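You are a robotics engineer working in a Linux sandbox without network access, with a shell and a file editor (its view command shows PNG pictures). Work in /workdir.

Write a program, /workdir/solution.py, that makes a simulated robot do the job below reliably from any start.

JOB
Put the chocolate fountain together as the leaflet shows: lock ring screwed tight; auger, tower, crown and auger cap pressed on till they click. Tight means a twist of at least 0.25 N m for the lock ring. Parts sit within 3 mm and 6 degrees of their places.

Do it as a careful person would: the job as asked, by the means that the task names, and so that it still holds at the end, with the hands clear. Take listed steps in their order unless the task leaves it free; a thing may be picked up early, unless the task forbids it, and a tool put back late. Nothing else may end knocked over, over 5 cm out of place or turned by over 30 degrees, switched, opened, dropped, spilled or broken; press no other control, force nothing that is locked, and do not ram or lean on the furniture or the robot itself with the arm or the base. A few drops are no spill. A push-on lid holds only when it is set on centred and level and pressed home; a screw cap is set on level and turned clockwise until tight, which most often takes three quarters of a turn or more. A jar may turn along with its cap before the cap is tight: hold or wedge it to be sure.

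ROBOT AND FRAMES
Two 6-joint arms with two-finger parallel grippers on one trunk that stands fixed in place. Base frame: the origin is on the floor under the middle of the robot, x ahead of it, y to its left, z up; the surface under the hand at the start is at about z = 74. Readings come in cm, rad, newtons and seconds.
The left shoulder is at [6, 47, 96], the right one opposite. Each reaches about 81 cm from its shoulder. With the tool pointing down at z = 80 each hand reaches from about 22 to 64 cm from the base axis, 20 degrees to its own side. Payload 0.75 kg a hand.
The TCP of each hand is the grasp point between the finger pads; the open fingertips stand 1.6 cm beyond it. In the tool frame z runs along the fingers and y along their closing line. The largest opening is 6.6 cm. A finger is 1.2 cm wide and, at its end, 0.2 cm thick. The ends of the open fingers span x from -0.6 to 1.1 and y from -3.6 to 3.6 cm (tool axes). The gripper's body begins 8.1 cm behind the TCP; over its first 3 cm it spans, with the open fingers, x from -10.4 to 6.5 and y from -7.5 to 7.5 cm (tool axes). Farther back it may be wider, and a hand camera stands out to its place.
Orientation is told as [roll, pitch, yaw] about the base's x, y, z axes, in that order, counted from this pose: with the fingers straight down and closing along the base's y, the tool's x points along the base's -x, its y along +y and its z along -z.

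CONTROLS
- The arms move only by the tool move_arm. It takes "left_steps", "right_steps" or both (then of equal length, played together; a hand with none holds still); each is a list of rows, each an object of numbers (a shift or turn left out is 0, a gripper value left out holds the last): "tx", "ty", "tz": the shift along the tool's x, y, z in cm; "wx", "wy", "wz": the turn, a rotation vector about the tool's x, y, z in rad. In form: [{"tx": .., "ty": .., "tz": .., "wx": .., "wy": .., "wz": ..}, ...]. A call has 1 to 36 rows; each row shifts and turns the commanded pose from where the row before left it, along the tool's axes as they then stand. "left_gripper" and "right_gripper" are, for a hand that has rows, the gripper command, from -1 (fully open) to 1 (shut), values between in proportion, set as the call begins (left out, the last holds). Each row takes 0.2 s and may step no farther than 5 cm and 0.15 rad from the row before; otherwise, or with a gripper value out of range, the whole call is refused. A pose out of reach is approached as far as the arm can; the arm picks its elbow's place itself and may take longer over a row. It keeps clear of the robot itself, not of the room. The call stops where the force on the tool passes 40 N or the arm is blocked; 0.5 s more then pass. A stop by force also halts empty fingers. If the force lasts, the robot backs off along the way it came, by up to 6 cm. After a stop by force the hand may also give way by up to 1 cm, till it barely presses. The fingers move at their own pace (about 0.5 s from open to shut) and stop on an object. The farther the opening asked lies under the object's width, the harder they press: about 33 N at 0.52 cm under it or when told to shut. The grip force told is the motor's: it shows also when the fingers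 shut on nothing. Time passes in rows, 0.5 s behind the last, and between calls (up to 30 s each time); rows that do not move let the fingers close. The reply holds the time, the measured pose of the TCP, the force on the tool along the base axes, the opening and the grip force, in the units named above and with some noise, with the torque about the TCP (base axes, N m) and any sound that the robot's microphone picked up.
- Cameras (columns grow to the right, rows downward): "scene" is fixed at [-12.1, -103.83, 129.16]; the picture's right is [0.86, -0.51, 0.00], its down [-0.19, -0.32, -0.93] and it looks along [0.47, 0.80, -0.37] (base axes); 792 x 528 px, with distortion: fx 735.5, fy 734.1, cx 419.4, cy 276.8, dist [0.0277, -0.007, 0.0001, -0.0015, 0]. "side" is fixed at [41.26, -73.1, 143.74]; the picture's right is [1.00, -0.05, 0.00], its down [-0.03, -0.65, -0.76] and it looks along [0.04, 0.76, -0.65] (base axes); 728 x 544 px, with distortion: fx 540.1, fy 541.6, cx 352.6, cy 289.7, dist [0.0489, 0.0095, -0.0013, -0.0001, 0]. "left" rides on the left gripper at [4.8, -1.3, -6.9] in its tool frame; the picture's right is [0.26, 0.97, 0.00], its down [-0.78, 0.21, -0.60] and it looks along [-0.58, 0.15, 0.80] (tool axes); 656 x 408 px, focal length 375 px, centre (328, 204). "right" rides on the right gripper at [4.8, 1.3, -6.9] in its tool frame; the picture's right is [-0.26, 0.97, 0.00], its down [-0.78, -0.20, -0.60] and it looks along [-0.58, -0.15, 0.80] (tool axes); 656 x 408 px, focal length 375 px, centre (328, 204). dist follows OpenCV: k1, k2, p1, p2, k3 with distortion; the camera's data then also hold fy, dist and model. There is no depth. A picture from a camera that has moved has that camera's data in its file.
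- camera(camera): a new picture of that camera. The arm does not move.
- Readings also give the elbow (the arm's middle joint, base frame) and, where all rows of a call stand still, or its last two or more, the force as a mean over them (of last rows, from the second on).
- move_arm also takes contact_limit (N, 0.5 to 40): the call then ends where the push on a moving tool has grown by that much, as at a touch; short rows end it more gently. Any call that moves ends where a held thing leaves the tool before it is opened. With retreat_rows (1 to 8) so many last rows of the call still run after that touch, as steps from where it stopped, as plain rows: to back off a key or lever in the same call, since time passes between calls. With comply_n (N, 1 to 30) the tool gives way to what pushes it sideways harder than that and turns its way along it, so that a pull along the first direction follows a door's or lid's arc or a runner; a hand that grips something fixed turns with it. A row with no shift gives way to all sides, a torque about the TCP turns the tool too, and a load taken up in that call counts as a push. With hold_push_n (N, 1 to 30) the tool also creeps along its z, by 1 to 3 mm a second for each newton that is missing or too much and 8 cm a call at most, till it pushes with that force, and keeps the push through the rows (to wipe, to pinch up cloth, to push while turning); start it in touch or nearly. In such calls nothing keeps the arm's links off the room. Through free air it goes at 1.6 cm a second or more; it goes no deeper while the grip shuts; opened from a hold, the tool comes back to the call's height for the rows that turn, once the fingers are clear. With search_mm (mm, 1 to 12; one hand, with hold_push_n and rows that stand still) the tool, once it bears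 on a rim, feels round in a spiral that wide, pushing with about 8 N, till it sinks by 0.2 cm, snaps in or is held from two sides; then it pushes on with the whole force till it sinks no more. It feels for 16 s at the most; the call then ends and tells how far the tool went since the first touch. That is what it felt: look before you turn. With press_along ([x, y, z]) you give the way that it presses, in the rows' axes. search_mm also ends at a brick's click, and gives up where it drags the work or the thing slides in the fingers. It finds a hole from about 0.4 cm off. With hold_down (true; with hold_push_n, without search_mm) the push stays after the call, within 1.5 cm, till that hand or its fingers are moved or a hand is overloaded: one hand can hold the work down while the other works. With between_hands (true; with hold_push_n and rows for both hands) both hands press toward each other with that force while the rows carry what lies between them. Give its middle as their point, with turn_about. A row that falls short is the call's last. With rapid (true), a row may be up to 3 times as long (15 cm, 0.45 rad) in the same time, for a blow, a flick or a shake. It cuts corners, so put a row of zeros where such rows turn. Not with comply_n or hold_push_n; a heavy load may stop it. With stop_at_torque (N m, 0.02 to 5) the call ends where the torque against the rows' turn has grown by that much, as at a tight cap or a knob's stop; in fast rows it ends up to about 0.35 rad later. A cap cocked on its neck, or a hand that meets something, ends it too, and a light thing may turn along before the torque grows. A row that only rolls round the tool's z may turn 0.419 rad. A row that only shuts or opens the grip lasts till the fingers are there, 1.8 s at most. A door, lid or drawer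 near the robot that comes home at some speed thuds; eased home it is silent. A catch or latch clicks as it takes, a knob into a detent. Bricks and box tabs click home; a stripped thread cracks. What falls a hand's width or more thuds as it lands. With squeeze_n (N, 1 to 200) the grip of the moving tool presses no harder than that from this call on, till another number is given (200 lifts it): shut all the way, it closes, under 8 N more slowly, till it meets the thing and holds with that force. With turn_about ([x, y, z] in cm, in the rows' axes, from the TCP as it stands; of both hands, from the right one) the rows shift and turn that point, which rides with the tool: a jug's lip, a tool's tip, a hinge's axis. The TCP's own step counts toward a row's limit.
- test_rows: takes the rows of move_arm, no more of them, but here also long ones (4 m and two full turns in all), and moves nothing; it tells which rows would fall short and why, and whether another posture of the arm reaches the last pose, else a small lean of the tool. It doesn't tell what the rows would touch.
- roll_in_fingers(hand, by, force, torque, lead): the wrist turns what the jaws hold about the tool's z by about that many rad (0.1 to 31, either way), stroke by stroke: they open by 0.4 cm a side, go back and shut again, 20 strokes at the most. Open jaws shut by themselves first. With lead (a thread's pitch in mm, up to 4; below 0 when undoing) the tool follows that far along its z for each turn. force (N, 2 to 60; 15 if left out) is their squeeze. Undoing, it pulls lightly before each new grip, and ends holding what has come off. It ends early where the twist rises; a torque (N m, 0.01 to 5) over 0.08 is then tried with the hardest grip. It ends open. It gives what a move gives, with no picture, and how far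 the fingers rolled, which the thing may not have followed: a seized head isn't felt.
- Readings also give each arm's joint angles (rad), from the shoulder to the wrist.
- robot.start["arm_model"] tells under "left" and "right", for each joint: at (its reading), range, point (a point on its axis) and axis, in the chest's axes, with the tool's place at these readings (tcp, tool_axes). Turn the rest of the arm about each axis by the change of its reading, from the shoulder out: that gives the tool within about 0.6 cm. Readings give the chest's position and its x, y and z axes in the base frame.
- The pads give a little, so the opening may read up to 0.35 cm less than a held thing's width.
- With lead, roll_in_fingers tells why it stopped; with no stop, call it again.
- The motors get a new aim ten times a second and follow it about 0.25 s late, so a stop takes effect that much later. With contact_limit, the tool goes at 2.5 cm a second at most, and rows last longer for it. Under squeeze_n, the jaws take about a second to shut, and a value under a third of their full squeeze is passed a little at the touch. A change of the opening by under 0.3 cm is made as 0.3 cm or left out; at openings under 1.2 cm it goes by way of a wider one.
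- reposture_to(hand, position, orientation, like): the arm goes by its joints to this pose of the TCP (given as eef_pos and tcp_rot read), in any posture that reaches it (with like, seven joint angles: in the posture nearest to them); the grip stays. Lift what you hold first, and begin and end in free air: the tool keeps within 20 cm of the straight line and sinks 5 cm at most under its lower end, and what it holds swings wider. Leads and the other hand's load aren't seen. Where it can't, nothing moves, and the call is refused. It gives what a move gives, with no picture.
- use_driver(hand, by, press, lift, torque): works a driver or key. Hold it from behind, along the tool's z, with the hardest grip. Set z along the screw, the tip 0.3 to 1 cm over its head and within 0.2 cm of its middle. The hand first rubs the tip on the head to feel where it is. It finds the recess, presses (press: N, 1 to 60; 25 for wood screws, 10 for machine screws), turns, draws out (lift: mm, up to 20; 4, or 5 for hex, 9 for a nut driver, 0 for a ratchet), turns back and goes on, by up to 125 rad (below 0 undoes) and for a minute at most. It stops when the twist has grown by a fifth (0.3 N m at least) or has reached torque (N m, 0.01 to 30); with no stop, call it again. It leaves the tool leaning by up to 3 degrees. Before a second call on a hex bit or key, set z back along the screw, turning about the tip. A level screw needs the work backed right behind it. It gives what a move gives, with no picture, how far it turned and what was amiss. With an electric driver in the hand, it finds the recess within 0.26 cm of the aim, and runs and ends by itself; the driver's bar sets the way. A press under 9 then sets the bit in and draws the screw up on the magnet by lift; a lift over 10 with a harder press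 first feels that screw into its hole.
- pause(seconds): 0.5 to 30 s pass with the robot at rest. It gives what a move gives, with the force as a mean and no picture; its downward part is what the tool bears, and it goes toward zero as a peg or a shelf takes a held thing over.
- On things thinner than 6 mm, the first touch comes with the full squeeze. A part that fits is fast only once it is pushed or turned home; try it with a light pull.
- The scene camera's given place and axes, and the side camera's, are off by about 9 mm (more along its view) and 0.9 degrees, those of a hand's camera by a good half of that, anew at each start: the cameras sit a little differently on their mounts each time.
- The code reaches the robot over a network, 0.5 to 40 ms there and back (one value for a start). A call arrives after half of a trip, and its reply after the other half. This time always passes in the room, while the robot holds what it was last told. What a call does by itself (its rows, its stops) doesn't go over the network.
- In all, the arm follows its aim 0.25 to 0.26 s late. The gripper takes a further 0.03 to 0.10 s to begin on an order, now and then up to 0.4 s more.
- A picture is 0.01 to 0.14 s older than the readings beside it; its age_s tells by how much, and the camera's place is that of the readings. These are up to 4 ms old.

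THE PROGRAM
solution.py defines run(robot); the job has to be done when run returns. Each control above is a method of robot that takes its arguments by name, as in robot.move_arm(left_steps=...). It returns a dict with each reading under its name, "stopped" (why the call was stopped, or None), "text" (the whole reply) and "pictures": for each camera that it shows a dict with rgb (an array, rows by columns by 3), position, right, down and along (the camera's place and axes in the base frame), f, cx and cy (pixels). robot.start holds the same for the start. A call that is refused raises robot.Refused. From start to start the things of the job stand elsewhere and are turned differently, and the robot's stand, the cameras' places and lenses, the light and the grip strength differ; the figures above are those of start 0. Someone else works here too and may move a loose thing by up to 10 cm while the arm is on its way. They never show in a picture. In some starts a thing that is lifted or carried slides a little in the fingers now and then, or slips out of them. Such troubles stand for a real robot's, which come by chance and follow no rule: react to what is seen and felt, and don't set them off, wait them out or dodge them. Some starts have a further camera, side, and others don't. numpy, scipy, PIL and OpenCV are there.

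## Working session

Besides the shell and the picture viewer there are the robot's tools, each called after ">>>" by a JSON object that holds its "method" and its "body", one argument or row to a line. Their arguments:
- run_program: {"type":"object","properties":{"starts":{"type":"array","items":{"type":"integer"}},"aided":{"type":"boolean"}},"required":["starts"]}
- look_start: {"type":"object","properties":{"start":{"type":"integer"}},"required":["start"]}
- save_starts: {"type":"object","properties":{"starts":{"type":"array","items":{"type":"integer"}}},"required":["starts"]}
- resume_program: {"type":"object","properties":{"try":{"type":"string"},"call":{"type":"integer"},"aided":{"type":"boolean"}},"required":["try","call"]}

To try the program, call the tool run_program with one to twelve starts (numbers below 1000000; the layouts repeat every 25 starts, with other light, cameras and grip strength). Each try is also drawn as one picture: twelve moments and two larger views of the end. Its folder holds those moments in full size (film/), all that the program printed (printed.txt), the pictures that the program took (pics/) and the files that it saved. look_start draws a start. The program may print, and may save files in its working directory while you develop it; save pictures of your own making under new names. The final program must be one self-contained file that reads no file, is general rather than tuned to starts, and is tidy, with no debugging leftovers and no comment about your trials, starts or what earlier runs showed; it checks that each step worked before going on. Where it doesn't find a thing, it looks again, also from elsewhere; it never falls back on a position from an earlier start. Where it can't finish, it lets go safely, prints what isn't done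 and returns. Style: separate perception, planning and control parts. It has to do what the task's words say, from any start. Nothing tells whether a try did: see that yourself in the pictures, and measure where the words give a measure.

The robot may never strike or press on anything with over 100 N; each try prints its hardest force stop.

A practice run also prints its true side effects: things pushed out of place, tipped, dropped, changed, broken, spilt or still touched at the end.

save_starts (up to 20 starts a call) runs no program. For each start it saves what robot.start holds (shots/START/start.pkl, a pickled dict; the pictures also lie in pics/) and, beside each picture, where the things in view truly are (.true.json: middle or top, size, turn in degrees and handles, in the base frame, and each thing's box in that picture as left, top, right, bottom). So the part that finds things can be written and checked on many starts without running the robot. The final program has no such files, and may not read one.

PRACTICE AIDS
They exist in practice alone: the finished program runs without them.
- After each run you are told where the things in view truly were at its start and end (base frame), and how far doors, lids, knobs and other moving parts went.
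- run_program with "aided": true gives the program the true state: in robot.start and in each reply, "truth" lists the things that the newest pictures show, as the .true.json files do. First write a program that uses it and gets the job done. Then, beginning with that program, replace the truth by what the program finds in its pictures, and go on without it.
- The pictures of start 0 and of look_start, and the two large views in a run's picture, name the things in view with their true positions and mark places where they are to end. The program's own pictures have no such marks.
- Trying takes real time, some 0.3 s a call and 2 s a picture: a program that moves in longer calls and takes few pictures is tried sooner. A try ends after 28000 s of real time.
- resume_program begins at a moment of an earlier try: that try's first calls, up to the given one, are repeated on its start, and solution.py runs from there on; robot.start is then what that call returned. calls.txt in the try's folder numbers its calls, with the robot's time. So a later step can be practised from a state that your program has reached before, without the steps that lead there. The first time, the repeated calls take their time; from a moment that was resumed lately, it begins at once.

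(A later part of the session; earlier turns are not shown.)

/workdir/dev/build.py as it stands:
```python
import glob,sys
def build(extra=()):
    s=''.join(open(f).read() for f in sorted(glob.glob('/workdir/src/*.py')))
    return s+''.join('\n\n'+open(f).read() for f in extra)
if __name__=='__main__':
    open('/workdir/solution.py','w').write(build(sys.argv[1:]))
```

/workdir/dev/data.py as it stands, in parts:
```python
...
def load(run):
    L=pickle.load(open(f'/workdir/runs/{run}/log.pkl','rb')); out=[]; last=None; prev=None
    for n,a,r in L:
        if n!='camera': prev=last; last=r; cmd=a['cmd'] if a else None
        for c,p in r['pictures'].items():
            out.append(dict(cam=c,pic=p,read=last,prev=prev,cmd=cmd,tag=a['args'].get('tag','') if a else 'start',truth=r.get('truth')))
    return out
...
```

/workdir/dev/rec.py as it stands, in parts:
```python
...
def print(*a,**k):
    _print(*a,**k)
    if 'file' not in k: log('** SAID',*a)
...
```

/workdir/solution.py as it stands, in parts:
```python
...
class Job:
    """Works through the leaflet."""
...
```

```bash
cd /workdir; sed -n 1960,2394p solution.py
```

```text
        return seen

    def look_past(self, name):
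        """Looks across a part from low down, which shows how low the things beside it are."""
        for hand in self.round_about(name, 28, (28, 40), 4):
            view = self.rig.view(hand)
            self.scene.study(view)
            self.scene.carve(view)

    def watch(self, hand, target, names, postures, unlike):
        """Takes a hand to where it best sees some parts, off a bearing and clear of the other arm's postures."""
        def sight(q):
            return np.sqrt(self.scene.outlook(hand, q, self.rig.widths, names)).sum()

        self.arms[hand].grip(OPENING)
        options = sorted(((cost + 2 * np.cos(bearing - unlike) ** 2, q) for cost, q, bearing
                          in self.planner.viewpoints(hand, target, 22, (14, 26, 38), Room(self.scene, hand, postures))),
                         key=lambda option: option[0])[:40]
        options.sort(key=lambda option: option[0] - 3 * sight(option[1]))
        if not any(self.visit(hand, q) for _, q in options[:6]):
            self.go_home(hand)


class Job:
    """Works through the leaflet."""

    HOVER, STRIDE = 0.35, 2.0

    def __init__(self, robot):
        self.rig = Rig(robot)
        self.scene, self.model, self.arms = self.rig.scene, self.rig.model, self.rig.arms
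        self.planner = Planner(self.scene)
        self.scout = Scout(self.rig, self.planner)
        self.grasp, self.upset, self.tight, self.jams, self.clicks = None, None, False, 0, 0

    @property
    def arm(self):
        """The arm that works on the present part."""
        return self.arms[self.grasp.hand]

    # ---------------------------------------------------------------- where a part is

    def level(self, name, host, height):
        """The pose that a part has at a height on another part's axis."""
        return upright_on(self.model.pose(host) @ frame(Z * height), self.model.pose(name))

    def height(self, name, host):
        return (inverse(self.model.pose(host)) @ self.model.pose(name))[2, 3]

    def centred(self, name, host="base"):
        """The pose that a part has on another part's axis, at its present height."""
        return self.level(name, host, self.height(name, host))

    def is_past(self, step, host, height):
        """Whether the part is on the fountain's axis and through a gate."""
        x, y, z = (inverse(self.model.pose(host)) @ self.model.pose(step.name))[:3, 3]
        return np.hypot(x, y) < 0.6 and z < height - 0.35

    def is_seated(self, step):
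        pose, seat = self.model.pose(step.name), self.level(step.name, step.host, step.seat)
        miss = apply(pose, SHAPES[step.name].middle) - apply(seat, SHAPES[step.name].middle)
        return norm(miss[:2]) < 0.3 and abs(miss[2]) < 0.27 and pose[:3, 2] @ seat[:3, 2] > np.cos(5 * DEG)

    def is_fast(self, step):
        return {"rest": True, "screw": self.tight, "click": self.rig.clicks > self.clicks}[step.finish]

    def check(self, step):
        """Looks at the part and the fountain with both cameras. Tells whether the part was seen."""
        name, fountain = step.name, ["base", *self.scene.fixed]
        for _ in range(2):
            verdicts = [self.scout.look(eye, [name] + fountain) for eye in (self.grasp.hand, OTHER[self.grasp.hand])]
            missed = [names[0] for names in ([name], fountain)
                      if {verdict.get(other) for verdict in verdicts for other in names} - {None} == {False}]
            if not missed:
                return any(verdict.get(name) for verdict in verdicts)
            for other in missed:
                self.model.loosen(other, 3 * self.scene.disturbance(other))
        self.scene.doubtful.update(other for other in missed if self.model.parents[other] not in HANDS)
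        raise Setback(f"the {missed[-1]} is not where it should be")

    def inspect(self, step):
        """Looks afresh at a part on the fountain, from two sides."""
        self.model.loosen(step.name, spread_of(0.3, 0.04))
        for eye in self.scout.round_about(step.name, 22, (14, 26, 38), 2):
            self.scout.look(eye, [step.name, "base", *self.scene.fixed])

    def watch(self, step, host, height, aside=0.0):
        """Has the free hand watch a spot on the fountain's axis, square to the other camera or aside from that."""
        name, model, hand = step.name, self.model, self.grasp.hand
        descent = model.line(hand, self.arm.q, model.local(name), self.level(name, step.host, step.seat), 4) or []
        target = apply(model.pose(host), Z * (height + 1))
        heading = np.arctan2(*(target - model.camera(hand)[:3, 3])[1::-1])
        self.scout.watch(OTHER[hand], target, [name, host], [self.arm.q] + descent, heading + aside)

    # ---------------------------------------------------------------- taking and letting go

    def reach_for(self, step, grasps, short=0.0):
        """Brings the open fingers to the part by the best of some grasps, or short of it by a height."""
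        name, scout, doubts = step.name, self.scout, set(self.scene.doubtful)
        if not grasps:
            self.scene.doubtful.add(name)
            raise Setback(f"the {name} is out of reach")
        self.grasp = grasp = grasps[0]
        axis = self.model.pose(name)[:3, 2]
        scout.go_home(OTHER[grasp.hand])
        self.arm.grip(OPENING if short else grasp.hold.opening)
        scout.travel(grasp.hand, grasp.approach)
        for gap in (2.5, 0, None):
            if not scout.look(grasp.hand).get(name) and gap is not None:
                self.scene.doubtful.add(name)
            if self.scene.doubtful - doubts:
                raise Setback(f"the {min(self.scene.doubtful - doubts)} is not where it was")
            if self.model.pose(name)[:3, 2] @ axis < 0.9:
                raise Setback(f"the {name} lies another way than it seemed to")
            goal = shifted(spun(self.model.pose(name), grasp.spin), short * Z)
            if gap == 0:
                self.arm.grip(grasp.hold.opening)
            if gap is not None:
                self.arm.slide(grasp.rider, shifted(goal, -gap * (goal @ inverse(grasp.rider))[:3, 2]))
        self.arm.settle(grasp.rider, goal, 0.12, 0.1 + short / 3, 1.2 * DEG, 4)

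    def ways_to_take(self, step):
        """The grasps for a part. Where it is hemmed in or far off, any that can shift it will do."""
        grasps = self.planner.grasps(step)
        if not grasps:
            self.scout.look_past(step.name)
            grasps = self.planner.grasps(step) or self.planner.shifts(step)
        if not grasps:
            self.scene.terrain.clear_around(apply(self.model.pose(step.name), SHAPES[step.name].inside), 10, 4)
            grasps = self.planner.grasps(step) or self.planner.shifts(step)
        return grasps

    def take(self, step, grasps):
        """Closes a hand on the part by the best of some grasps."""
        name, model = step.name, self.model
        self.reach_for(step, grasps)
        closed = self.arm.grip(step.shut)
        if not closed or not self.arm.holds(step.grip) or self.arm.width > self.grasp.hold.width + 0.6:
            self.scene.doubtful.add(name)
            raise Setback(f"the fingers have missed the {name}")
        pose = upright_on(model.pose(name), self.arm.pose @ self.grasp.rider)
        model.place(name, self.grasp.hand, pose,
                    Scene.about_grip(inverse(self.arm.pose) @ pose, spread_of((0.15, 0.1, 0.15), (0.03, 0.05, 0.03))))

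    def lift(self, name):
        """Lifts the part, and makes sure that it has come along."""
        arm, hand, start = self.arm, self.grasp.hand, self.arm.pose
        arm.slide(None, shifted(start, Z * LIFT))
        for _ in range(3):
            if self.scout.look(hand, [name]).get(name) is not False:
                return
            self.model.loosen(name, 3 * self.scene.disturbance(name))
        arm.slide(None, start, free=False)
        self.let_go(name, None)
        self.scene.lose(name)
        raise Setback(f"the {name} is not seen between the fingers")

    def let_go(self, name, parent):
        pose = self.model.pose(name)
        self.arm.grip(self.grasp.hold.opening)
        self.model.place(name, parent, pose, spread_of((0.06, 0.06, 0.2), 0.015))
        self.scout.back_off(self.grasp.hand)

    def put_down(self, step):
        """Takes the part off the fountain, if it is over it, and sets it on a free spot of the table."""
        name, model, arm, hand = step.name, self.model, self.arm, self.grasp.hand
        offset = model.pose(name)[:3, 3] - model.pose("base")[:3, 3]
        rise = self.planner.top(name) + 2 - offset[2]
        if norm(offset[:2]) < 3 and rise > 1:
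            arm.slide(model.local(name), shifted(model.pose(name), Z * rise), free=False)
        self.scout.go_home(OTHER[hand])
        for rest, above in itertools.islice(self.planner.next_places(step, hand, self.scout.room(hand)), 8):
            if self.scout.visit(hand, above):
                self.scout.look(hand, [name])
                goal = shifted(upright_on(rest, model.pose(name)), -0.2 * Z)
                arm.slide(model.local(name), goal, pace=0.6, free=False)
                return self.let_go(name, None)
        raise Setback(f"there is no place to put the {name} down")

    # ---------------------------------------------------------------- putting a part on

    def bring(self, step):
        """Lifts the part and holds it over the fountain's axis."""
        name, model, arm, hand = step.name, self.model, self.arm, self.grasp.hand
        self.clicks = self.rig.clicks
        self.lift(name)
        arrivals = self.planner.arrivals(step, hand, model.local(name), self.grasp.hold.opening, Room(self.scene, hand))
        cost, arrival = min(arrivals, key=lambda item: item[0], default=(np.inf, None))
        if cost == np.inf:
            raise Setback(f"the {name} needs another grip to reach its seat")
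        self.scout.travel(hand, arrival)
        self.check(step)
        self.watch(step, *step.gates[0], aside=np.pi / 2)
        self.check(step)
        arm.slide(model.local(name), self.level(name, "base", self.planner.top(name) + 1))
        self.check(step)

    def lower(self, step, host, height):
        """Takes the part along the axis to a height, in strides, and backs up where it catches."""
        name, model, arm = step.name, self.model, self.arm
        for _ in range(4):
            arm.settle(model.local(name), self.centred(name, host), 0.15, 0.5, 1 * DEG, 3)
            while True:
                goal = max(height, self.height(name, host) - self.STRIDE)
                arm.slide(model.local(name), self.level(name, host, goal), pace=0.8)
                self.scout.look(self.grasp.hand, [name, host])
                if self.height(name, host) > goal + 0.7:
                    break
                if self.height(name, host) < height + 0.3 or goal == height:
                    return
            arm.slide(model.local(name), self.level(name, host, self.height(name, host) + 0.7), pace=0.8)
            self.check(step)
        raise Setback(f"the {name} catches on its way down")

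    def thread(self, step, host, height):
        """Takes the part through a tight spot."""
        name, model, arm = step.name, self.model, self.arm
        for asides in ([0], [], [1.5, 0], [0.8], [-0.8], [1.5, 0], [0.8], [-0.8]):
            for aside in asides:
                self.watch(step, host, height, aside)
                self.check(step)
            self.lower(step, host, height + self.HOVER)
            self.check(step)
            arm.settle(model.local(name), self.level(name, host, height + self.HOVER), 0.08, 0.25, tries=4)
            arm.slide(model.local(name), self.level(name, host, height - 0.8), pace=0.3, free=False)
            self.check(step)
            if not self.is_past(step, host, height):
                arm.sweep(model.local(name), self.level(name, host, height - 0.7))
                self.check(step)
            if self.is_past(step, host, height):
                return
            arm.slide(model.local(name), self.level(name, host, height + self.HOVER), pace=0.8, free=False)
        raise Setback(f"the {name} does not go on")

    def set_down(self, step):
        """Lowers a part onto its seat, and eases it home where it sticks, as long as the hand has room for that."""
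        name, model, arm = step.name, self.model, self.arm
        for attempt in range(4):
            seat, room = self.level(name, step.host, step.seat - 0.2), Room(self.scene, arm.hand)
            if any(room.body(q) < 0.05 for q in model.line(arm.hand, arm.q, model.local(name), seat, 0.5) or []):
                return
            if attempt:
                arm.sweep(model.local(name), self.level(name, step.host, step.seat - 0.3 * attempt))
            arm.slide(model.local(name), seat, pace=0.5, free=False)
            self.check(step)
            if self.height(name, step.host) < step.seat + 0.2:
                return

    def press(self, step, point):
        """Bears on a point of the tool, harder and harder, till the part clicks."""
        pushes = self.arm.press(point)
        while not self.is_fast(step) and next(pushes, False):
            self.scout.feel()
        self.arm.relax()

    def press_in_grip(self, step):
        name, model = step.name, self.model
        if not self.is_fast(step):
            self.arm.slide(model.local(name), self.level(name, step.host, step.seat), pace=0.3, free=False)
        self.press(step, apply(model.local(name), Z * self.grasp.hold.height))
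        self.check(step)

    def press_from_above(self, step):
        """Pushes a part home with the fingertips, where it might slip through a grip."""
        self.reach_for(step, self.planner.prods(step), short=0.5)
        grasp = self.grasp
        goal = shifted(spun(self.model.pose(step.name), grasp.spin), -0.25 * Z)
        self.arm.slide(grasp.rider, goal, pace=0.3, free=False)
        self.press(step, np.array([0.8, 0, FINGERTIP]))
        self.scout.back_off(grasp.hand)
        self.arm.grip(OPENING)

    def stroke(self, step, home, room):
        """Turns the lock ring as far as the arm goes, leading a base that has crept back home. Tells of a stop."""
        name, model, arm = step.name, self.model, self.arm
        rider, shift = model.local(name), np.clip(home - model.pose("base")[:3, 3], -0.6, 0.6)
        path = self.planner.arc(arm.hand, arm.q, rider, self.centred(name), -1, room, shift)
        arm.push(4, rider[:3, 3], rows=2)
        stopped = (arm.twist > 0.45
                   or not arm.follow(path, free=False, force=4, point=rider[:3, 3], stop_at_torque=0.2)
                   or arm.twist > 0.45)
        arm.relax()
        model.loosen("base", spread_of((0.15, 0.15, 0), 0))
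        self.check(step)
        return stopped

    def regrip(self, name, room, stopped, share):
        """Opens the fingers, turns them back by a share of the arm's range, centres them by sight, and closes them."""
        model, arm, grasp = self.model, self.arm, self.grasp
        posture, rider = arm.q, model.local(name)
        model.place(name, "base", self.centred(name), spread_of(0.05, 0.01))
        arm.grip(grasp.hold.width + 1.3)
        if stopped:  # a stop leaves the aim unknown, and a swing sets it anew
            arm.swing(posture)
        back = self.planner.arc(arm.hand, arm.q, grasp.rider, self.centred(name), 1, room)
        arm.follow(back[:int(share * len(back)) + 2])
        self.scout.look(arm.hand, ["base", "basin"])
        goal = self.centred(name)
        arm.settle(grasp.rider, goal, 0.12, 0.12, 1 * DEG, 4)
        arm.grip(0)
        rider = inverse(arm.pose) @ upright_on(goal, arm.pose @ rider)
        rider[1, 3] = 0  # the fingers centre themselves on the ring
        model.place(name, arm.hand, arm.pose @ rider, spread_of(0.05, 0.01))

    def screw(self, step):
        """Turns the lock ring down stroke by stroke until it is tight. A ring that jams is not forced."""
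        name, model, arm, hand = step.name, self.model, self.arm, self.grasp.hand
        turning = [q for way in (1, -1) for q in self.planner.arc(
            hand, arm.q, self.grasp.rider, self.centred(name), way, Room(self.scene, hand))[::-3]]
        self.scout.watch(OTHER[hand], self.centred(name)[:3, 3], [name, "base"], [arm.q] + turning, 0.0)
        self.check(step)
        room, home, twists = self.scout.room(hand), model.pose("base")[:3, 3], []
        for _ in range(60):
            stopped = self.stroke(step, home, room)
            seated = stopped and self.height(name, "base") < step.seat + 0.15
            self.jams = self.jams + 1 if stopped and not seated else 0
            if self.jams == 3:
                raise Impasse(f"the {name} is jammed above its seat")
            self.regrip(name, room, stopped, 0.5 if seated else 1)
            if seated:
                twists.append(arm.wrench(model.local(name), self.centred(name)))
                self.tight = twists[-1] > AMPLE_TWIST or sum(twist > LEAST_TWIST for twist in twists) >= 2
            if self.tight:
                return
        raise Impasse(f"the {name} turns without getting tight")

    # ---------------------------------------------------------------- the steps

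    def put_on(self, step):
        """Takes the part through its gates, and on into its seat if the same grip will do."""
        name, was_on = step.name, self.is_past(step, *step.gates[-1])
        self.take(step, self.ways_to_take(step))
        if not self.is_past(step, *step.gates[0]):
            self.bring(step)
        for _ in range(2):
            for gate in step.gates:
                if not self.is_past(step, *gate):
                    self.thread(step, *gate)
            if step.finish == "rest":
                self.set_down(step)
            elif step.finish == "click" and not step.prod:
                self.press_in_grip(step)
            elif step.finish == "screw" and was_on:
                self.screw(step)
            if self.is_past(step, *step.gates[-1]):
                return self.let_go(name, "base")
        raise Setback(f"the {name} does not stay on")

    def locate(self, name):
        """Makes sure that the places of a part and of the base are known, and looks for whatever else is in doubt."""
        for other in ["base", name, *self.scene.doubtful]:
            if other not in self.model.parents or other in self.scene.doubtful:
                if not self.scout.find(other) and other in (name, "base"):
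                    raise Setback(f"the {other} is nowhere to be seen")

    def make_ready(self, step):
        """Finds a part, and moves it aside while that can be done if the fountain is going to cut it off."""
        self.locate(step.name)
        if self.planner.is_cut_off(step):
            self.take(step, self.planner.shifts(step))
            self.lift(step.name)
            self.put_down(step)

    def mount(self, step):
        """Takes a step on from where its part is now, and checks the outcome."""
        name, scene = step.name, self.scene
        self.locate(name)
        if not self.is_past(step, *step.gates[-1]) and (step.prod or step.finish == "screw"):
            self.put_on(step)
            self.check(step)
        if not (self.is_seated(step) and self.is_fast(step)):
            if step.prod and self.is_past(step, *step.gates[-1]):
                self.press_from_above(step)
            else:
                self.put_on(step)
            if not self.check(step):
                scene.doubtful.add(name)
                raise Setback(f"the {name} is not to be seen on the fountain")
            if not self.is_seated(step):
                self.inspect(step)
        if not (self.is_seated(step) and self.is_fast(step)):
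            raise Setback(f"the {name} is not home")
        scene.fix(name, self.level(name, step.host, step.seat))

    def free_hands(self, step):
        """Gets the hands free after a setback in a step."""
        name, scout = step.name, self.scout
        if self.model.parents.get(name) in HANDS and not self.arm.holds(step.grip):
            self.scene.lose(name)
        if self.model.parents.get(name) in HANDS:
            self.arm.relax()
            if self.is_past(step, *step.gates[-1]):
                return self.let_go(name, "base")
            return self.put_down(step)
        for hand, arm in self.arms.items():
            if arm.width < OPENING - 0.2 or scout.room(hand).clearance(arm.q, arm.width) < 1.5:
                arm.grip(max(arm.width, self.grasp.hold.opening if self.grasp else OPENING))
                scout.back_off(hand)

    def withdraw(self, step):
        for hand in HANDS:
            self.scout.go_home(hand)

    def accomplish(self, action, step, attempts):
        """Tries an action for a step, freeing the hands after each setback. Tells whether it has worked."""
        self.clicks = self.rig.clicks
        for _ in range(attempts):
            try:
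                if self.upset:
                    self.free_hands(self.upset)
                self.upset = None
                action(step)
                return True
            except (Setback, self.rig.robot.Refused) as setback:
                print(f"{step.name}: {setback}")
                self.planner.failures += [self.grasp] * bool(self.grasp)
                self.upset = self.upset or step
                if isinstance(setback, Impasse):
                    break
        return False

    def run(self):
        self.scout.survey()
        for step in STEPS:
            self.accomplish(self.make_ready, step, 2)
        for step in STEPS:
            if not self.accomplish(self.mount, step, 14):
                break
        self.accomplish(self.withdraw, step, 4)
        undone = [step.name for step in STEPS if step.name not in self.scene.fixed]
        print("Not put on: " + ", ".join(undone) if undone else "The fountain is put together.")


def run(robot):
    Job(robot).run()
```

```bash
cd /workdir; ls; ls runs 2>/dev/null | tail -30; cat dev/strokes2.py; cat dev/rec.py
```

```text
dev
pics
runs
shots
solution.py
src
src_v1
src_v10
src_v11
src_v2
src_v3
src_v4
src_v5
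src_v6
src_v7
src_v8
src_v9
start0
054_start69
054_start70
054_start71
054_start72
054_start73
054_start74
055_start67
056_start67
057_start67
058_start67
059_start67
060_start100
060_start102
060_start103
060_start106
060_start107
060_start109
060_start110
060_start112
060_start113
060_start114
060_start91
060_start92
061_start92
062_start92
063_start92
064_start92
065_start92
066_start92
067_start92
import pickle,glob,sys,numpy as np
from scipy.spatial.transform import Rotation as R
np.set_printoptions(linewidth=220,suppress=True,precision=2,floatmode='fixed',sign=' ')
D=np.diag([-1.,1,-1])
def pose(r,h): return np.array(r[h+'_eef_pos']),R.from_euler('xyz',r[h+'_tcp_rot']).as_matrix()@D
L=pickle.load(open('runs/%s/log.pkl'%sys.argv[1],'rb'))
idx=[i for i,(n,k,r) in enumerate(L) if 'stop_at_torque' in k]
h='left' if 'left_steps' in L[idx[0]][1] else 'right'
p,M=pose(L[0][2],h)
for i,(n,k,r) in enumerate(L):
    if isinstance(r,str) or n in('camera','start'): continue
    if n=='reposture_to' and k['hand']==h: p,M=np.array(k['position']),R.from_euler('xyz',k['orientation']).as_matrix()@D
    elif h+'_steps' in k:
        for row in k[h+'_steps']:
            p=p+M@[row.get(a,0) for a in('tx','ty','tz')]; M=M@R.from_rotvec([row.get(a,0) for a in('wx','wy','wz')]).as_matrix()
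    else: continue
    p1,M1=pose(r,h)
    if r['stopped']: p,M=p1,M1
    if idx[0]-4<=i<=idx[min(len(idx)-1,int(sys.argv[2]))]+3:
        extra=[l for l in r['text'].split('\n') if l.strip() and not l.startswith(('stops so far','t:','left_','right_','chest','left joints','right joints'))]
        print(i,n[:4],'%2d'%len(k.get(h+'_steps',[])),'T' if 'stop_at_torque' in k else ' ',p1,'aim-meas',p-p1,np.degrees(R.from_matrix(M@M1.T).as_rotvec()).round(1),'F',np.array(r[h+'_contact_force']),'w',r[h+'_width'],*extra)
import pickle,time,traceback,os
np.set_printoptions(linewidth=220,suppress=True,precision=2,floatmode='fixed')
LOG=[]; OUT=open('log.txt','w') if 'OFFLINE' not in globals() else sys.stdout; NOW={}
def log(*a,**k): print(*a,file=OUT,**k); OUT.flush()
def fmt(v,n=2): return '('+' '.join('%.*f'%(n,x) for x in v)+')'
class Recorder:
    def __init__(s,robot): s.robot=robot; s.start=robot.start; s.Refused=robot.Refused; s.n=0; s.pics=0; LOG.append(('start',{},s.strip(robot.start)))
    def strip(s,r): return {k:({c:{a:b for a,b in p.items() if a!='rgb'} for c,p in v.items()} if k=='pictures' else v) for k,v in r.items()}
    def __getattr__(s,name):
        f=getattr(s.robot,name)
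        def g(**kw):
            try: r=f(**kw)
            except s.Refused as e: LOG.append((name,kw,str(e))); log('REFUSED',name,e); raise
            s.n+=1; LOG.append((name,kw,s.strip(r)))
            if name=='camera':
                log(f'  #{s.n} P{s.pics}',kw['camera'][0],end=' '); s.pics+=1
                if 'truth' in r: NOW['truth']=r['truth']
            else:
                NOW['t']=r['t']
                h=kw.get('hand') or ('left' if 'left_steps' in kw else 'right')
                extra=[l for l in r['text'].split('\n') if l.strip() and not l.startswith(('stops so far','t:','left_','right_','chest','left joints','right joints'))]
                log(f"  #{s.n} t={r['t']} {name[:4]} {h[0]}{len(kw.get(h+'_steps',[]))}",fmt(r[h+'_eef_pos']),'F'+fmt(r[h+'_contact_force'],0),'T%.2f'%r[h+'_wrist_torque'][2],'w',r[h+'_width'],r[h+'_finger_force'],*extra)
            return r
        return g
TN={'fountain base':'base','fountain basin':'basin','fountain tower':'tower','fountain crown':'crown','auger block':'block'}
def true_rel(name):
    T={TN.get(t['name'],t['name']):t for t in NOW.get('truth',[])}
    if name in T and 'base' in T:
        c=np.array(T[name]['centre'])-T['base']['centre']+[0,0,5-SHAPES[name].height/2]
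        return f" TRUE{fmt(c,1)} tilt {T[name]['tilt']} yaw {T[name]['yaw']} baseyaw {T['base']['yaw']}"
    return ''
def rel(job,name):
    m=job.model; p,b=m.pose(name),m.pose('base')
    return f"{name} mid{fmt(apply(p,SHAPES[name].middle)-b[:3,3]-SHAPES[name].middle)} foot{fmt((p[:3,3]-b[:3,3])[:2])} lean{fmt(np.degrees(p[:2,2]),1)}"+true_rel(name)
def wrap(cls,name,before=None,after=None):
    f=getattr(cls,name)
    def g(s,*a,**k):
        if before: before(s,*a,**k)
        r=f(s,*a,**k)
        if after: after(s,r,*a,**k)
        return r
    setattr(cls,name,g)
_fit_part=fit_part; FITS=[]
def fit_part(*a):
    f=_fit_part(*a); FITS.append(f); return f
def _told(s,r,v,n,*a):
    f=max(filter(None,FITS),key=lambda f:f.quality,default=None)
    if f: log(f'{n}:{f.quality:.2f}/{f.count}',end=' ')
wrap(Scene,'track',before=lambda *a:FITS.clear(),after=_told)
wrap(Scene,'adopt',before=lambda s,v,n,p,f: log(f'{n} spotted:{f.quality:.2f}/{f.count}',end=' '))
wrap(Scene,'search_fountain',after=lambda s,r,v,n,*a: r and log(f'{n} on fountain',end=' '))
wrap(Scene,'study',after=lambda s,r,*a,**k: log('NOT '+str([n for n in r if not r[n]]) if not all(r.values()) else ''))
wrap(Model,'absorb',before=lambda s,h,n,f,d=0.0: s._surprise(h,n,f,0.0)>s._surprise(h,n,f,d)+8 and log('(disturbed)',end=' '))
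for _c,_n in [(Job,n) for n in ('take','bring','thread','press','press_from_above','screw','let_go','mount','set_down','free_hands','put_down','withdraw')]+[(Scout,n) for n in ('watch','survey','find')]+[(Arm,'sweep')]:
    wrap(_c,_n,before=lambda s,*a,_n=_n,**k: log('==',_n,*[x.name if isinstance(x,Step) else x for x in a if isinstance(x,(Step,str,float))]))
wrap(Job,'check',after=lambda s,r,step: log('    >',rel(s,step.name)))
wrap(Job,'reach_for',after=lambda s,w,*a,**k: log('    took',(w:=s.grasp).hand,'tilt %.0f cost %.1f'%(np.degrees(w.tilt),w.cost)))
wrap(Arm,'wrench',after=lambda s,r,*a: log('    WRENCH',r))
wrap(Scene,'fix',before=lambda s,n,p: log('** FIXED',n,fmt(difference(s.model.pose(n),p)*[1,1,1,57,57,57]),true_rel(n),'t',NOW.get('t')))
_print=print
def print(*a,**k):
    _print(*a,**k)
    if 'file' not in k: log('** SAID',*a)
wrap(Arm,'learn',before=lambda s,miss,heading: log('      miss',fmt(np.degrees(miss)),fmt(heading,0)) if NOW.get('v') else None)
def _settled(s,r,rider,goal,*a,**k):
    e=s.model.miss(s.hand,s.q,rider,upright_on(goal,s.pose@rider))[0]; log('    settled',r,fmt(e[:3]),fmt(np.degrees(e[3:5]),1),'q',fmt(np.degrees(s.q),0))
wrap(Arm,'settle',after=_settled)
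MOVES=[]
def _spy(name):
    f=getattr(Arm,name)
    def g(s,path,*a,**k):
        q0,b,w=s.q,s.trim,0; r=f(s,path,*a,**k); p=path if name=='follow' else [path]
        if len(p): MOVES.append(dict(kind=name,h=s.hand,q0=q0,path=np.array(p),bias=b,band=w,q=s.q,free=k.get('free',True),done=r,load=s.model.held(s.hand)))
        return r
    setattr(Arm,name,g)
_spy('follow'); _spy('swing')
def recorded(main):
    def run(robot):
        t=time.process_time()
        try: main(Recorder(robot))
        except Exception: log(''.join(l+'\n' for l in traceback.format_exc().split('\n') if l.strip(' ~^') and ', in g' not in l and 'r=f(' not in l)); print(traceback.format_exc()[-100:])
        log('cpu',time.process_time()-t)
        if 'OFFLINE' not in globals(): pickle.dump(LOG,open('log.pkl','wb')); pickle.dump(list(SNAPS.values()),open('models.pkl','wb'))
    return run
def snapshot(job,tag):
    m=job.model
    st=dict(model={k:getattr(m,k) for k in ('mounts','state','covariance','parents','anchors','joints')},heights=np.float16(job.scene.terrain.heights),
        scene={k:v for k,v in vars(job.scene).items() if isinstance(v,(set,list))},
        arms={h:{k:v for k,v in vars(a).items() if isinstance(v,(np.ndarray,float,int,bool,type(None)))} for h,a in job.arms.items()},
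        reply={k:v for k,v in job.rig.reply.items() if k not in('pictures','truth')},start={k:v for k,v in LOG[0][2].items() if k not in('pictures','truth')},
        job={k:v for k,v in vars(job).items() if isinstance(v,(set,list,float,int))})
    f='state_%s.pkl'%tag.replace(' ','_')
    if 'OFFLINE' not in globals() and not os.path.exists(f): pickle.dump(st,open(f,'wb'))
wrap(Job,'accomplish',before=lambda s,action,step,*a: snapshot(s,step.name if a[0]>4 else 'ready' if a[0]<3 else 'end'))
wrap(Planner,'is_cut_off',after=lambda s,r,step: r and log('** CUT OFF',step.name))
def revive(st,robot):
    robot.start=st['start']; job=_init(robot)
    job.rig.note(st['reply']); vars(job.model).update(st['model']); job.scene.terrain.heights=st['heights'].astype(float); vars(job.scene).update(st['scene']); vars(job).update(st['job'])
    for h,a in job.arms.items(): vars(a).update(st['arms'][h])
    return job
_init=Job
def restore(blob,first):
    import base64,zlib
    st=pickle.loads(zlib.decompress(base64.b64decode(blob)))
    def make(robot): LOG[0]=('start',{},st['start']); return revive(st,robot)
    Scout.survey=lambda s: None
    f=Job.accomplish; names=[s.name for s in STEPS]
    Job.accomplish=lambda s,action,step,*a: f(s,action,step,*a) if first=='ready' or a[0]>2 and names.index(step.name)>=names.index(first) else True
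    globals()['Job']=make
run=recorded(run)
SNAPS={}
def _snap(s,view,names=None):
    m=s.model; p=sum(n=='camera' for n,k,r in LOG)-1
    SNAPS.setdefault(p,dict(p=p,hand=view.hand,names=names,joints=view.joints,widths=view.widths,doubtful=set(s.doubtful),fixed=list(s.fixed),model=dict(mounts=dict(m.mounts),state=m.state.copy(),covariance=np.float32(m.covariance),parents=dict(m.parents),anchors=dict(m.anchors),joints=dict(m.joints))))
wrap(Scene,'study',before=_snap)
def _lifted(s,r,name):
    l=s.model.local(name); g=s.grasp.rider
    log('    LIFTED',name,'planned tilt %.0f'%np.degrees(s.grasp.tilt),'axis',fmt(l[:3,2]),'plan',fmt(g[:3,2]),'tilt now %.1f'%np.degrees(np.arctan2(abs(l[0,2]),-l[2,2])),'shift',fmt(l[:3,3]-g[:3,3]))
wrap(Job,'lift',after=_lifted)
def _arced(s,r,hand,q,rider,goal,way,room,shift=0.0):
    if r:
        P=np.array([s.model.chains[hand].forward(x)[0][:3,3] for x in [q]+r])
        log('    ARC',way,len(r),'shift',fmt(np.zeros(3)+shift),'goal',fmt(goal[:3,3]),'rider',fmt(rider[:3,3]),'first',fmt(P[1]-P[0]),'mid',fmt(P[len(P)//2]-P[0]),'end',fmt(P[-1]-P[0]))
_stroke=Job.stroke
def _stroke2(s,*a):
    f=Planner.arc
    def g(p,*b,**k):
        r=f(p,*b,**k); _arced(p,r,*b,**k); return r
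    Planner.arc=g
    try: return _stroke(s,*a)
    finally: Planner.arc=f
Job.stroke=_stroke2
```

```bash
cd /workdir/runs; ls 060_start102; grep -n "stop_at_torque" 060_start102/calls.txt | head -20 | cut -c1-260; sed -n 250,275p 060_start102/calls.txt | cut -c1-200; ls -d */ | wc -l; ls */log.txt | wc -l
```

```text
calls.txt
film
film.png
pics
printed.txt
solution.py
250 279.4 s move_arm
251 280.9 s move_arm
252 281.9 s move_arm
253 288.4 s move_arm
254 289.5 s move_arm
255 289.5 s camera
256 289.7 s camera
257 290.7 s move_arm
258 295.3 s move_arm
259 295.3 s camera
260 296.2 s move_arm
261 296.9 s move_arm
262 297.6 s move_arm
263 299.0 s move_arm
264 300.0 s move_arm
265 305.4 s move_arm
266 306.5 s move_arm
267 306.5 s camera
268 306.7 s camera
269 307.8 s move_arm
270 312.1 s move_arm
271 312.1 s camera
272 313.1 s move_arm
273 313.8 s move_arm
274 314.5 s move_arm
275 316.0 s move_arm
202
138
```

```bash
cd /workdir; cat > dev/jamcount.py <<'E'
import pickle,glob,os,numpy as np
for d in sorted(glob.glob('runs/0[3-5]*')):
    f=d+'/log.pkl'
    if not os.path.exists(f): continue
    L=pickle.load(open(f,'rb'))
    s=''
    for i,(n,k,r) in enumerate(L):
        if isinstance(r,str): continue
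        if 'stop_at_torque' in k:
            h='left' if 'left_steps' in k else 'right'
            s+=('S' if r['stopped'] else '.') if k['stop_at_torque']<=0.21 else ('W' if r['stopped'] else 'w')
    t=open(d+'/log.txt').read()
    if s: print(d[5:],s,t.count('WRENCH'),'FIXED lock ring' in t)
E
python dev/jamcount.py; grep -n "def wrench" -A28 solution.py
```

```text
033_start50 ......S 1 True
033_start51 .....S 1 True
033_start53 .....S 1 True
033_start54 .....S 1 True
033_start55 .....SSS 3 True
033_start56 S.....S 1 True
033_start57 .....S 1 True
033_start58 ........S 1 True
033_start59 .....S 1 True
033_start60 .....S 1 True
033_start61 ..........S 1 True
033_start62 .....S 1 True
035_start61 ............SSSSSSSSSSS 11 True
036_start58 ........S 1 True
037_start55 .....S 0 True
038_start61 ............S 0 True
039_start58 ........S 1 True
040_start56 .....S 1 True
041_start63 .....S 1 True
041_start64 .....S 1 True
041_start75 .....S 1 True
041_start76 .....S 1 True
041_start77 .......S 1 True
041_start78 .....S 1 True
041_start79 .....S 1 True
041_start80 .....S 1 True
041_start81 .....S 1 True
041_start82 .....S 1 True
042_start101 .....S 1 True
042_start104 .....S 1 True
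042_start105 .....S 1 True
042_start83 ........S 1 True
042_start84 .....S 1 True
042_start85 .....S 1 True
042_start86 ............S 1 True
042_start87 .....S 1 True
042_start89 .....S 1 True
044_start105 .....S 1 True
045_start105 .....S 1 True
047_start18 .......S 1 True
047_start19 ........S 1 True
047_start20 .....S 1 True
049_start15 .............SS 3 True
049_start16 .......S 1 True
049_start18 .......S 1 True
049_start19 .........S 1 True
049_start20 .....S 1 True
049_start21 ............SS 2 True
049_start22 .....S 1 True
049_start24 .....S 1 True
051_start16 .......S 1 True
051_start21 ............S 1 True
051_start41 .......S 1 True
051_start45 .....S 1 True
052_start41 .......S 1 True
053_start41 .......S 1 True
058_start67 .....S 1 True
1802:    def wrench(self, rider, goal):
1803-        """Twists what the fingers hold clockwise, under a light push. Gives the most twist."""
1804-        self.push(3, rider[:3, 3], rows=2)
1805-        start, most = self.q, 0.0
1806-        for angle in range(2, 13, 2):
1807-            q = self.model.reach(self.hand, start, rider, spun(goal, -angle * DEG))
1808-            if q is None or not self.send([self.aim_for(q, None, self.lead(q, 3, rider[:3, 3]))]):
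1809-                break
1810-            most = max(most, (self.twist + self.rig.reply[self.hand + "_wrist_torque"][2]) / 2)
1811-            if most > AMPLE_TWIST:
1812-                break
1813-        self.blend(self.aim_for(self.q) + (self.chain.refined(self.q, self.aim) - self.q) * [0, 0, 0, 0, 0, 0.5], 3)
1814-        return most
1815-
1816-    def relax(self):
1817-        """Takes the aim back to where the arm is, so that it bears on nothing."""
1818-        return self.blend(self.aim_for(self.q), 3)
1819-
1820-    def blend(self, aim, rows):
1821-        last = self.chain.refined(self.q, self.aim)
1822-        return self.send([last + (aim - last) * (k + 1) / rows for k in range(rows)])
1823-
1824-
1825-# ======================================================================================
1826-# The job
1827-# ======================================================================================
1828-
1829-class Scout:
1830-    """Takes the arms about the room and looks with their cameras."""
```

```bash
cd /workdir/dev; cat > forcejam.py <<'E'
_stroke_plain=Job.stroke
Job.stroke=lambda s,*a: _stroke_plain(s,*a) or True
E
python build.py forcejam.py; tail -5 ../solution.py
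```

```text
    Job(robot).run()


_stroke_plain=Job.stroke
Job.stroke=lambda s,*a: _stroke_plain(s,*a) or True
```

>>> {"method": "run_program", "body": {
  "starts": [61]
}}

```text
start 61: the program ran to its end; ended at 221 s after 207 calls; force stops 0; side effects: none; picture: runs/068_start61/film.png
truly, at the start (base frame, cm): fountain base middle [53.0, 0.8, 79.0], turned 2.0 degrees; fountain basin middle [36.6, 33.7, 76.0], turned -174.0 degrees; sealing ring middle [32.3, 14.4, 74.4], turned 178.0 degrees; large tier middle [34.7, 1.6, 75.8], turned 82.0 degrees; medium tier middle [50.6, -16.2, 75.5], turned -70.0 degrees; small tier middle [42.7, -34.5, 75.3], turned 161.0 degrees; lock ring middle [51.2, 26.1, 74.7], turned -26.0 degrees; auger middle [53.2, 34.3, 82.8], turned 86.0 degrees; fountain tower middle [36.0, -20.9, 76.2], turned -112.0 degrees; fountain crown middle [59.0, -31.8, 75.3], turned 166.0 degrees; auger cap middle [53.9, 12.0, 74.9], turned -154.0 degrees; auger block middle [53.2, 34.3, 74.9], turned -94.0 degrees; basket slat middle [43.5, -45.7, 76.4], turned 0.0 degrees; basket slat middle [43.5, -48.9, 76.4], turned 0.0 degrees
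truly, at the end (base frame, cm): fountain base middle [53.1, 0.7, 79.0], turned 2.0 degrees; fountain basin middle [53.0, 0.7, 82.2], turned 163.0 degrees; sealing ring middle [53.0, 0.7, 81.0], turned -135.0 degrees; large tier middle [34.7, 1.6, 75.8], turned 82.0 degrees; medium tier middle [50.6, -16.2, 75.5], turned -70.0 degrees; small tier middle [42.7, -34.5, 75.3], turned 161.0 degrees; lock ring middle [53.1, 0.7, 82.6], turned 47.0 degrees; auger middle [53.2, 34.3, 82.8], turned 86.0 degrees; fountain tower middle [36.0, -20.9, 76.2], turned -112.0 degrees; fountain crown middle [59.0, -31.8, 75.3], turned 166.0 degrees; auger cap middle [53.9, 12.0, 74.9], turned -154.0 degrees; basket slat middle [43.5, -45.7, 76.4], turned 0.0 degrees; basket slat middle [43.5, -48.9, 76.4], turned 0.0 degrees; basket slat middle [43.5, -52.1, 76.4], turned 0.0 degrees; slat block middle [43.5, -50.5, 74.9], turned -90.0 degrees; basket slat middle [43.5, -55.3, 76.4], turned 0.0 degrees
lock ring: the lock ring is jammed above its seat
Not put on: lock ring, auger, tower, large tier, medium tier, small tier, crown, auger cap
```

```bash
cd /workdir/dev; python build.py; cmp ../solution.py final_v12.py && echo same; tail -3 ../solution.py; cp -r ../src ../src_v12
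```

```text
same

def run(robot):
    Job(robot).run()
```

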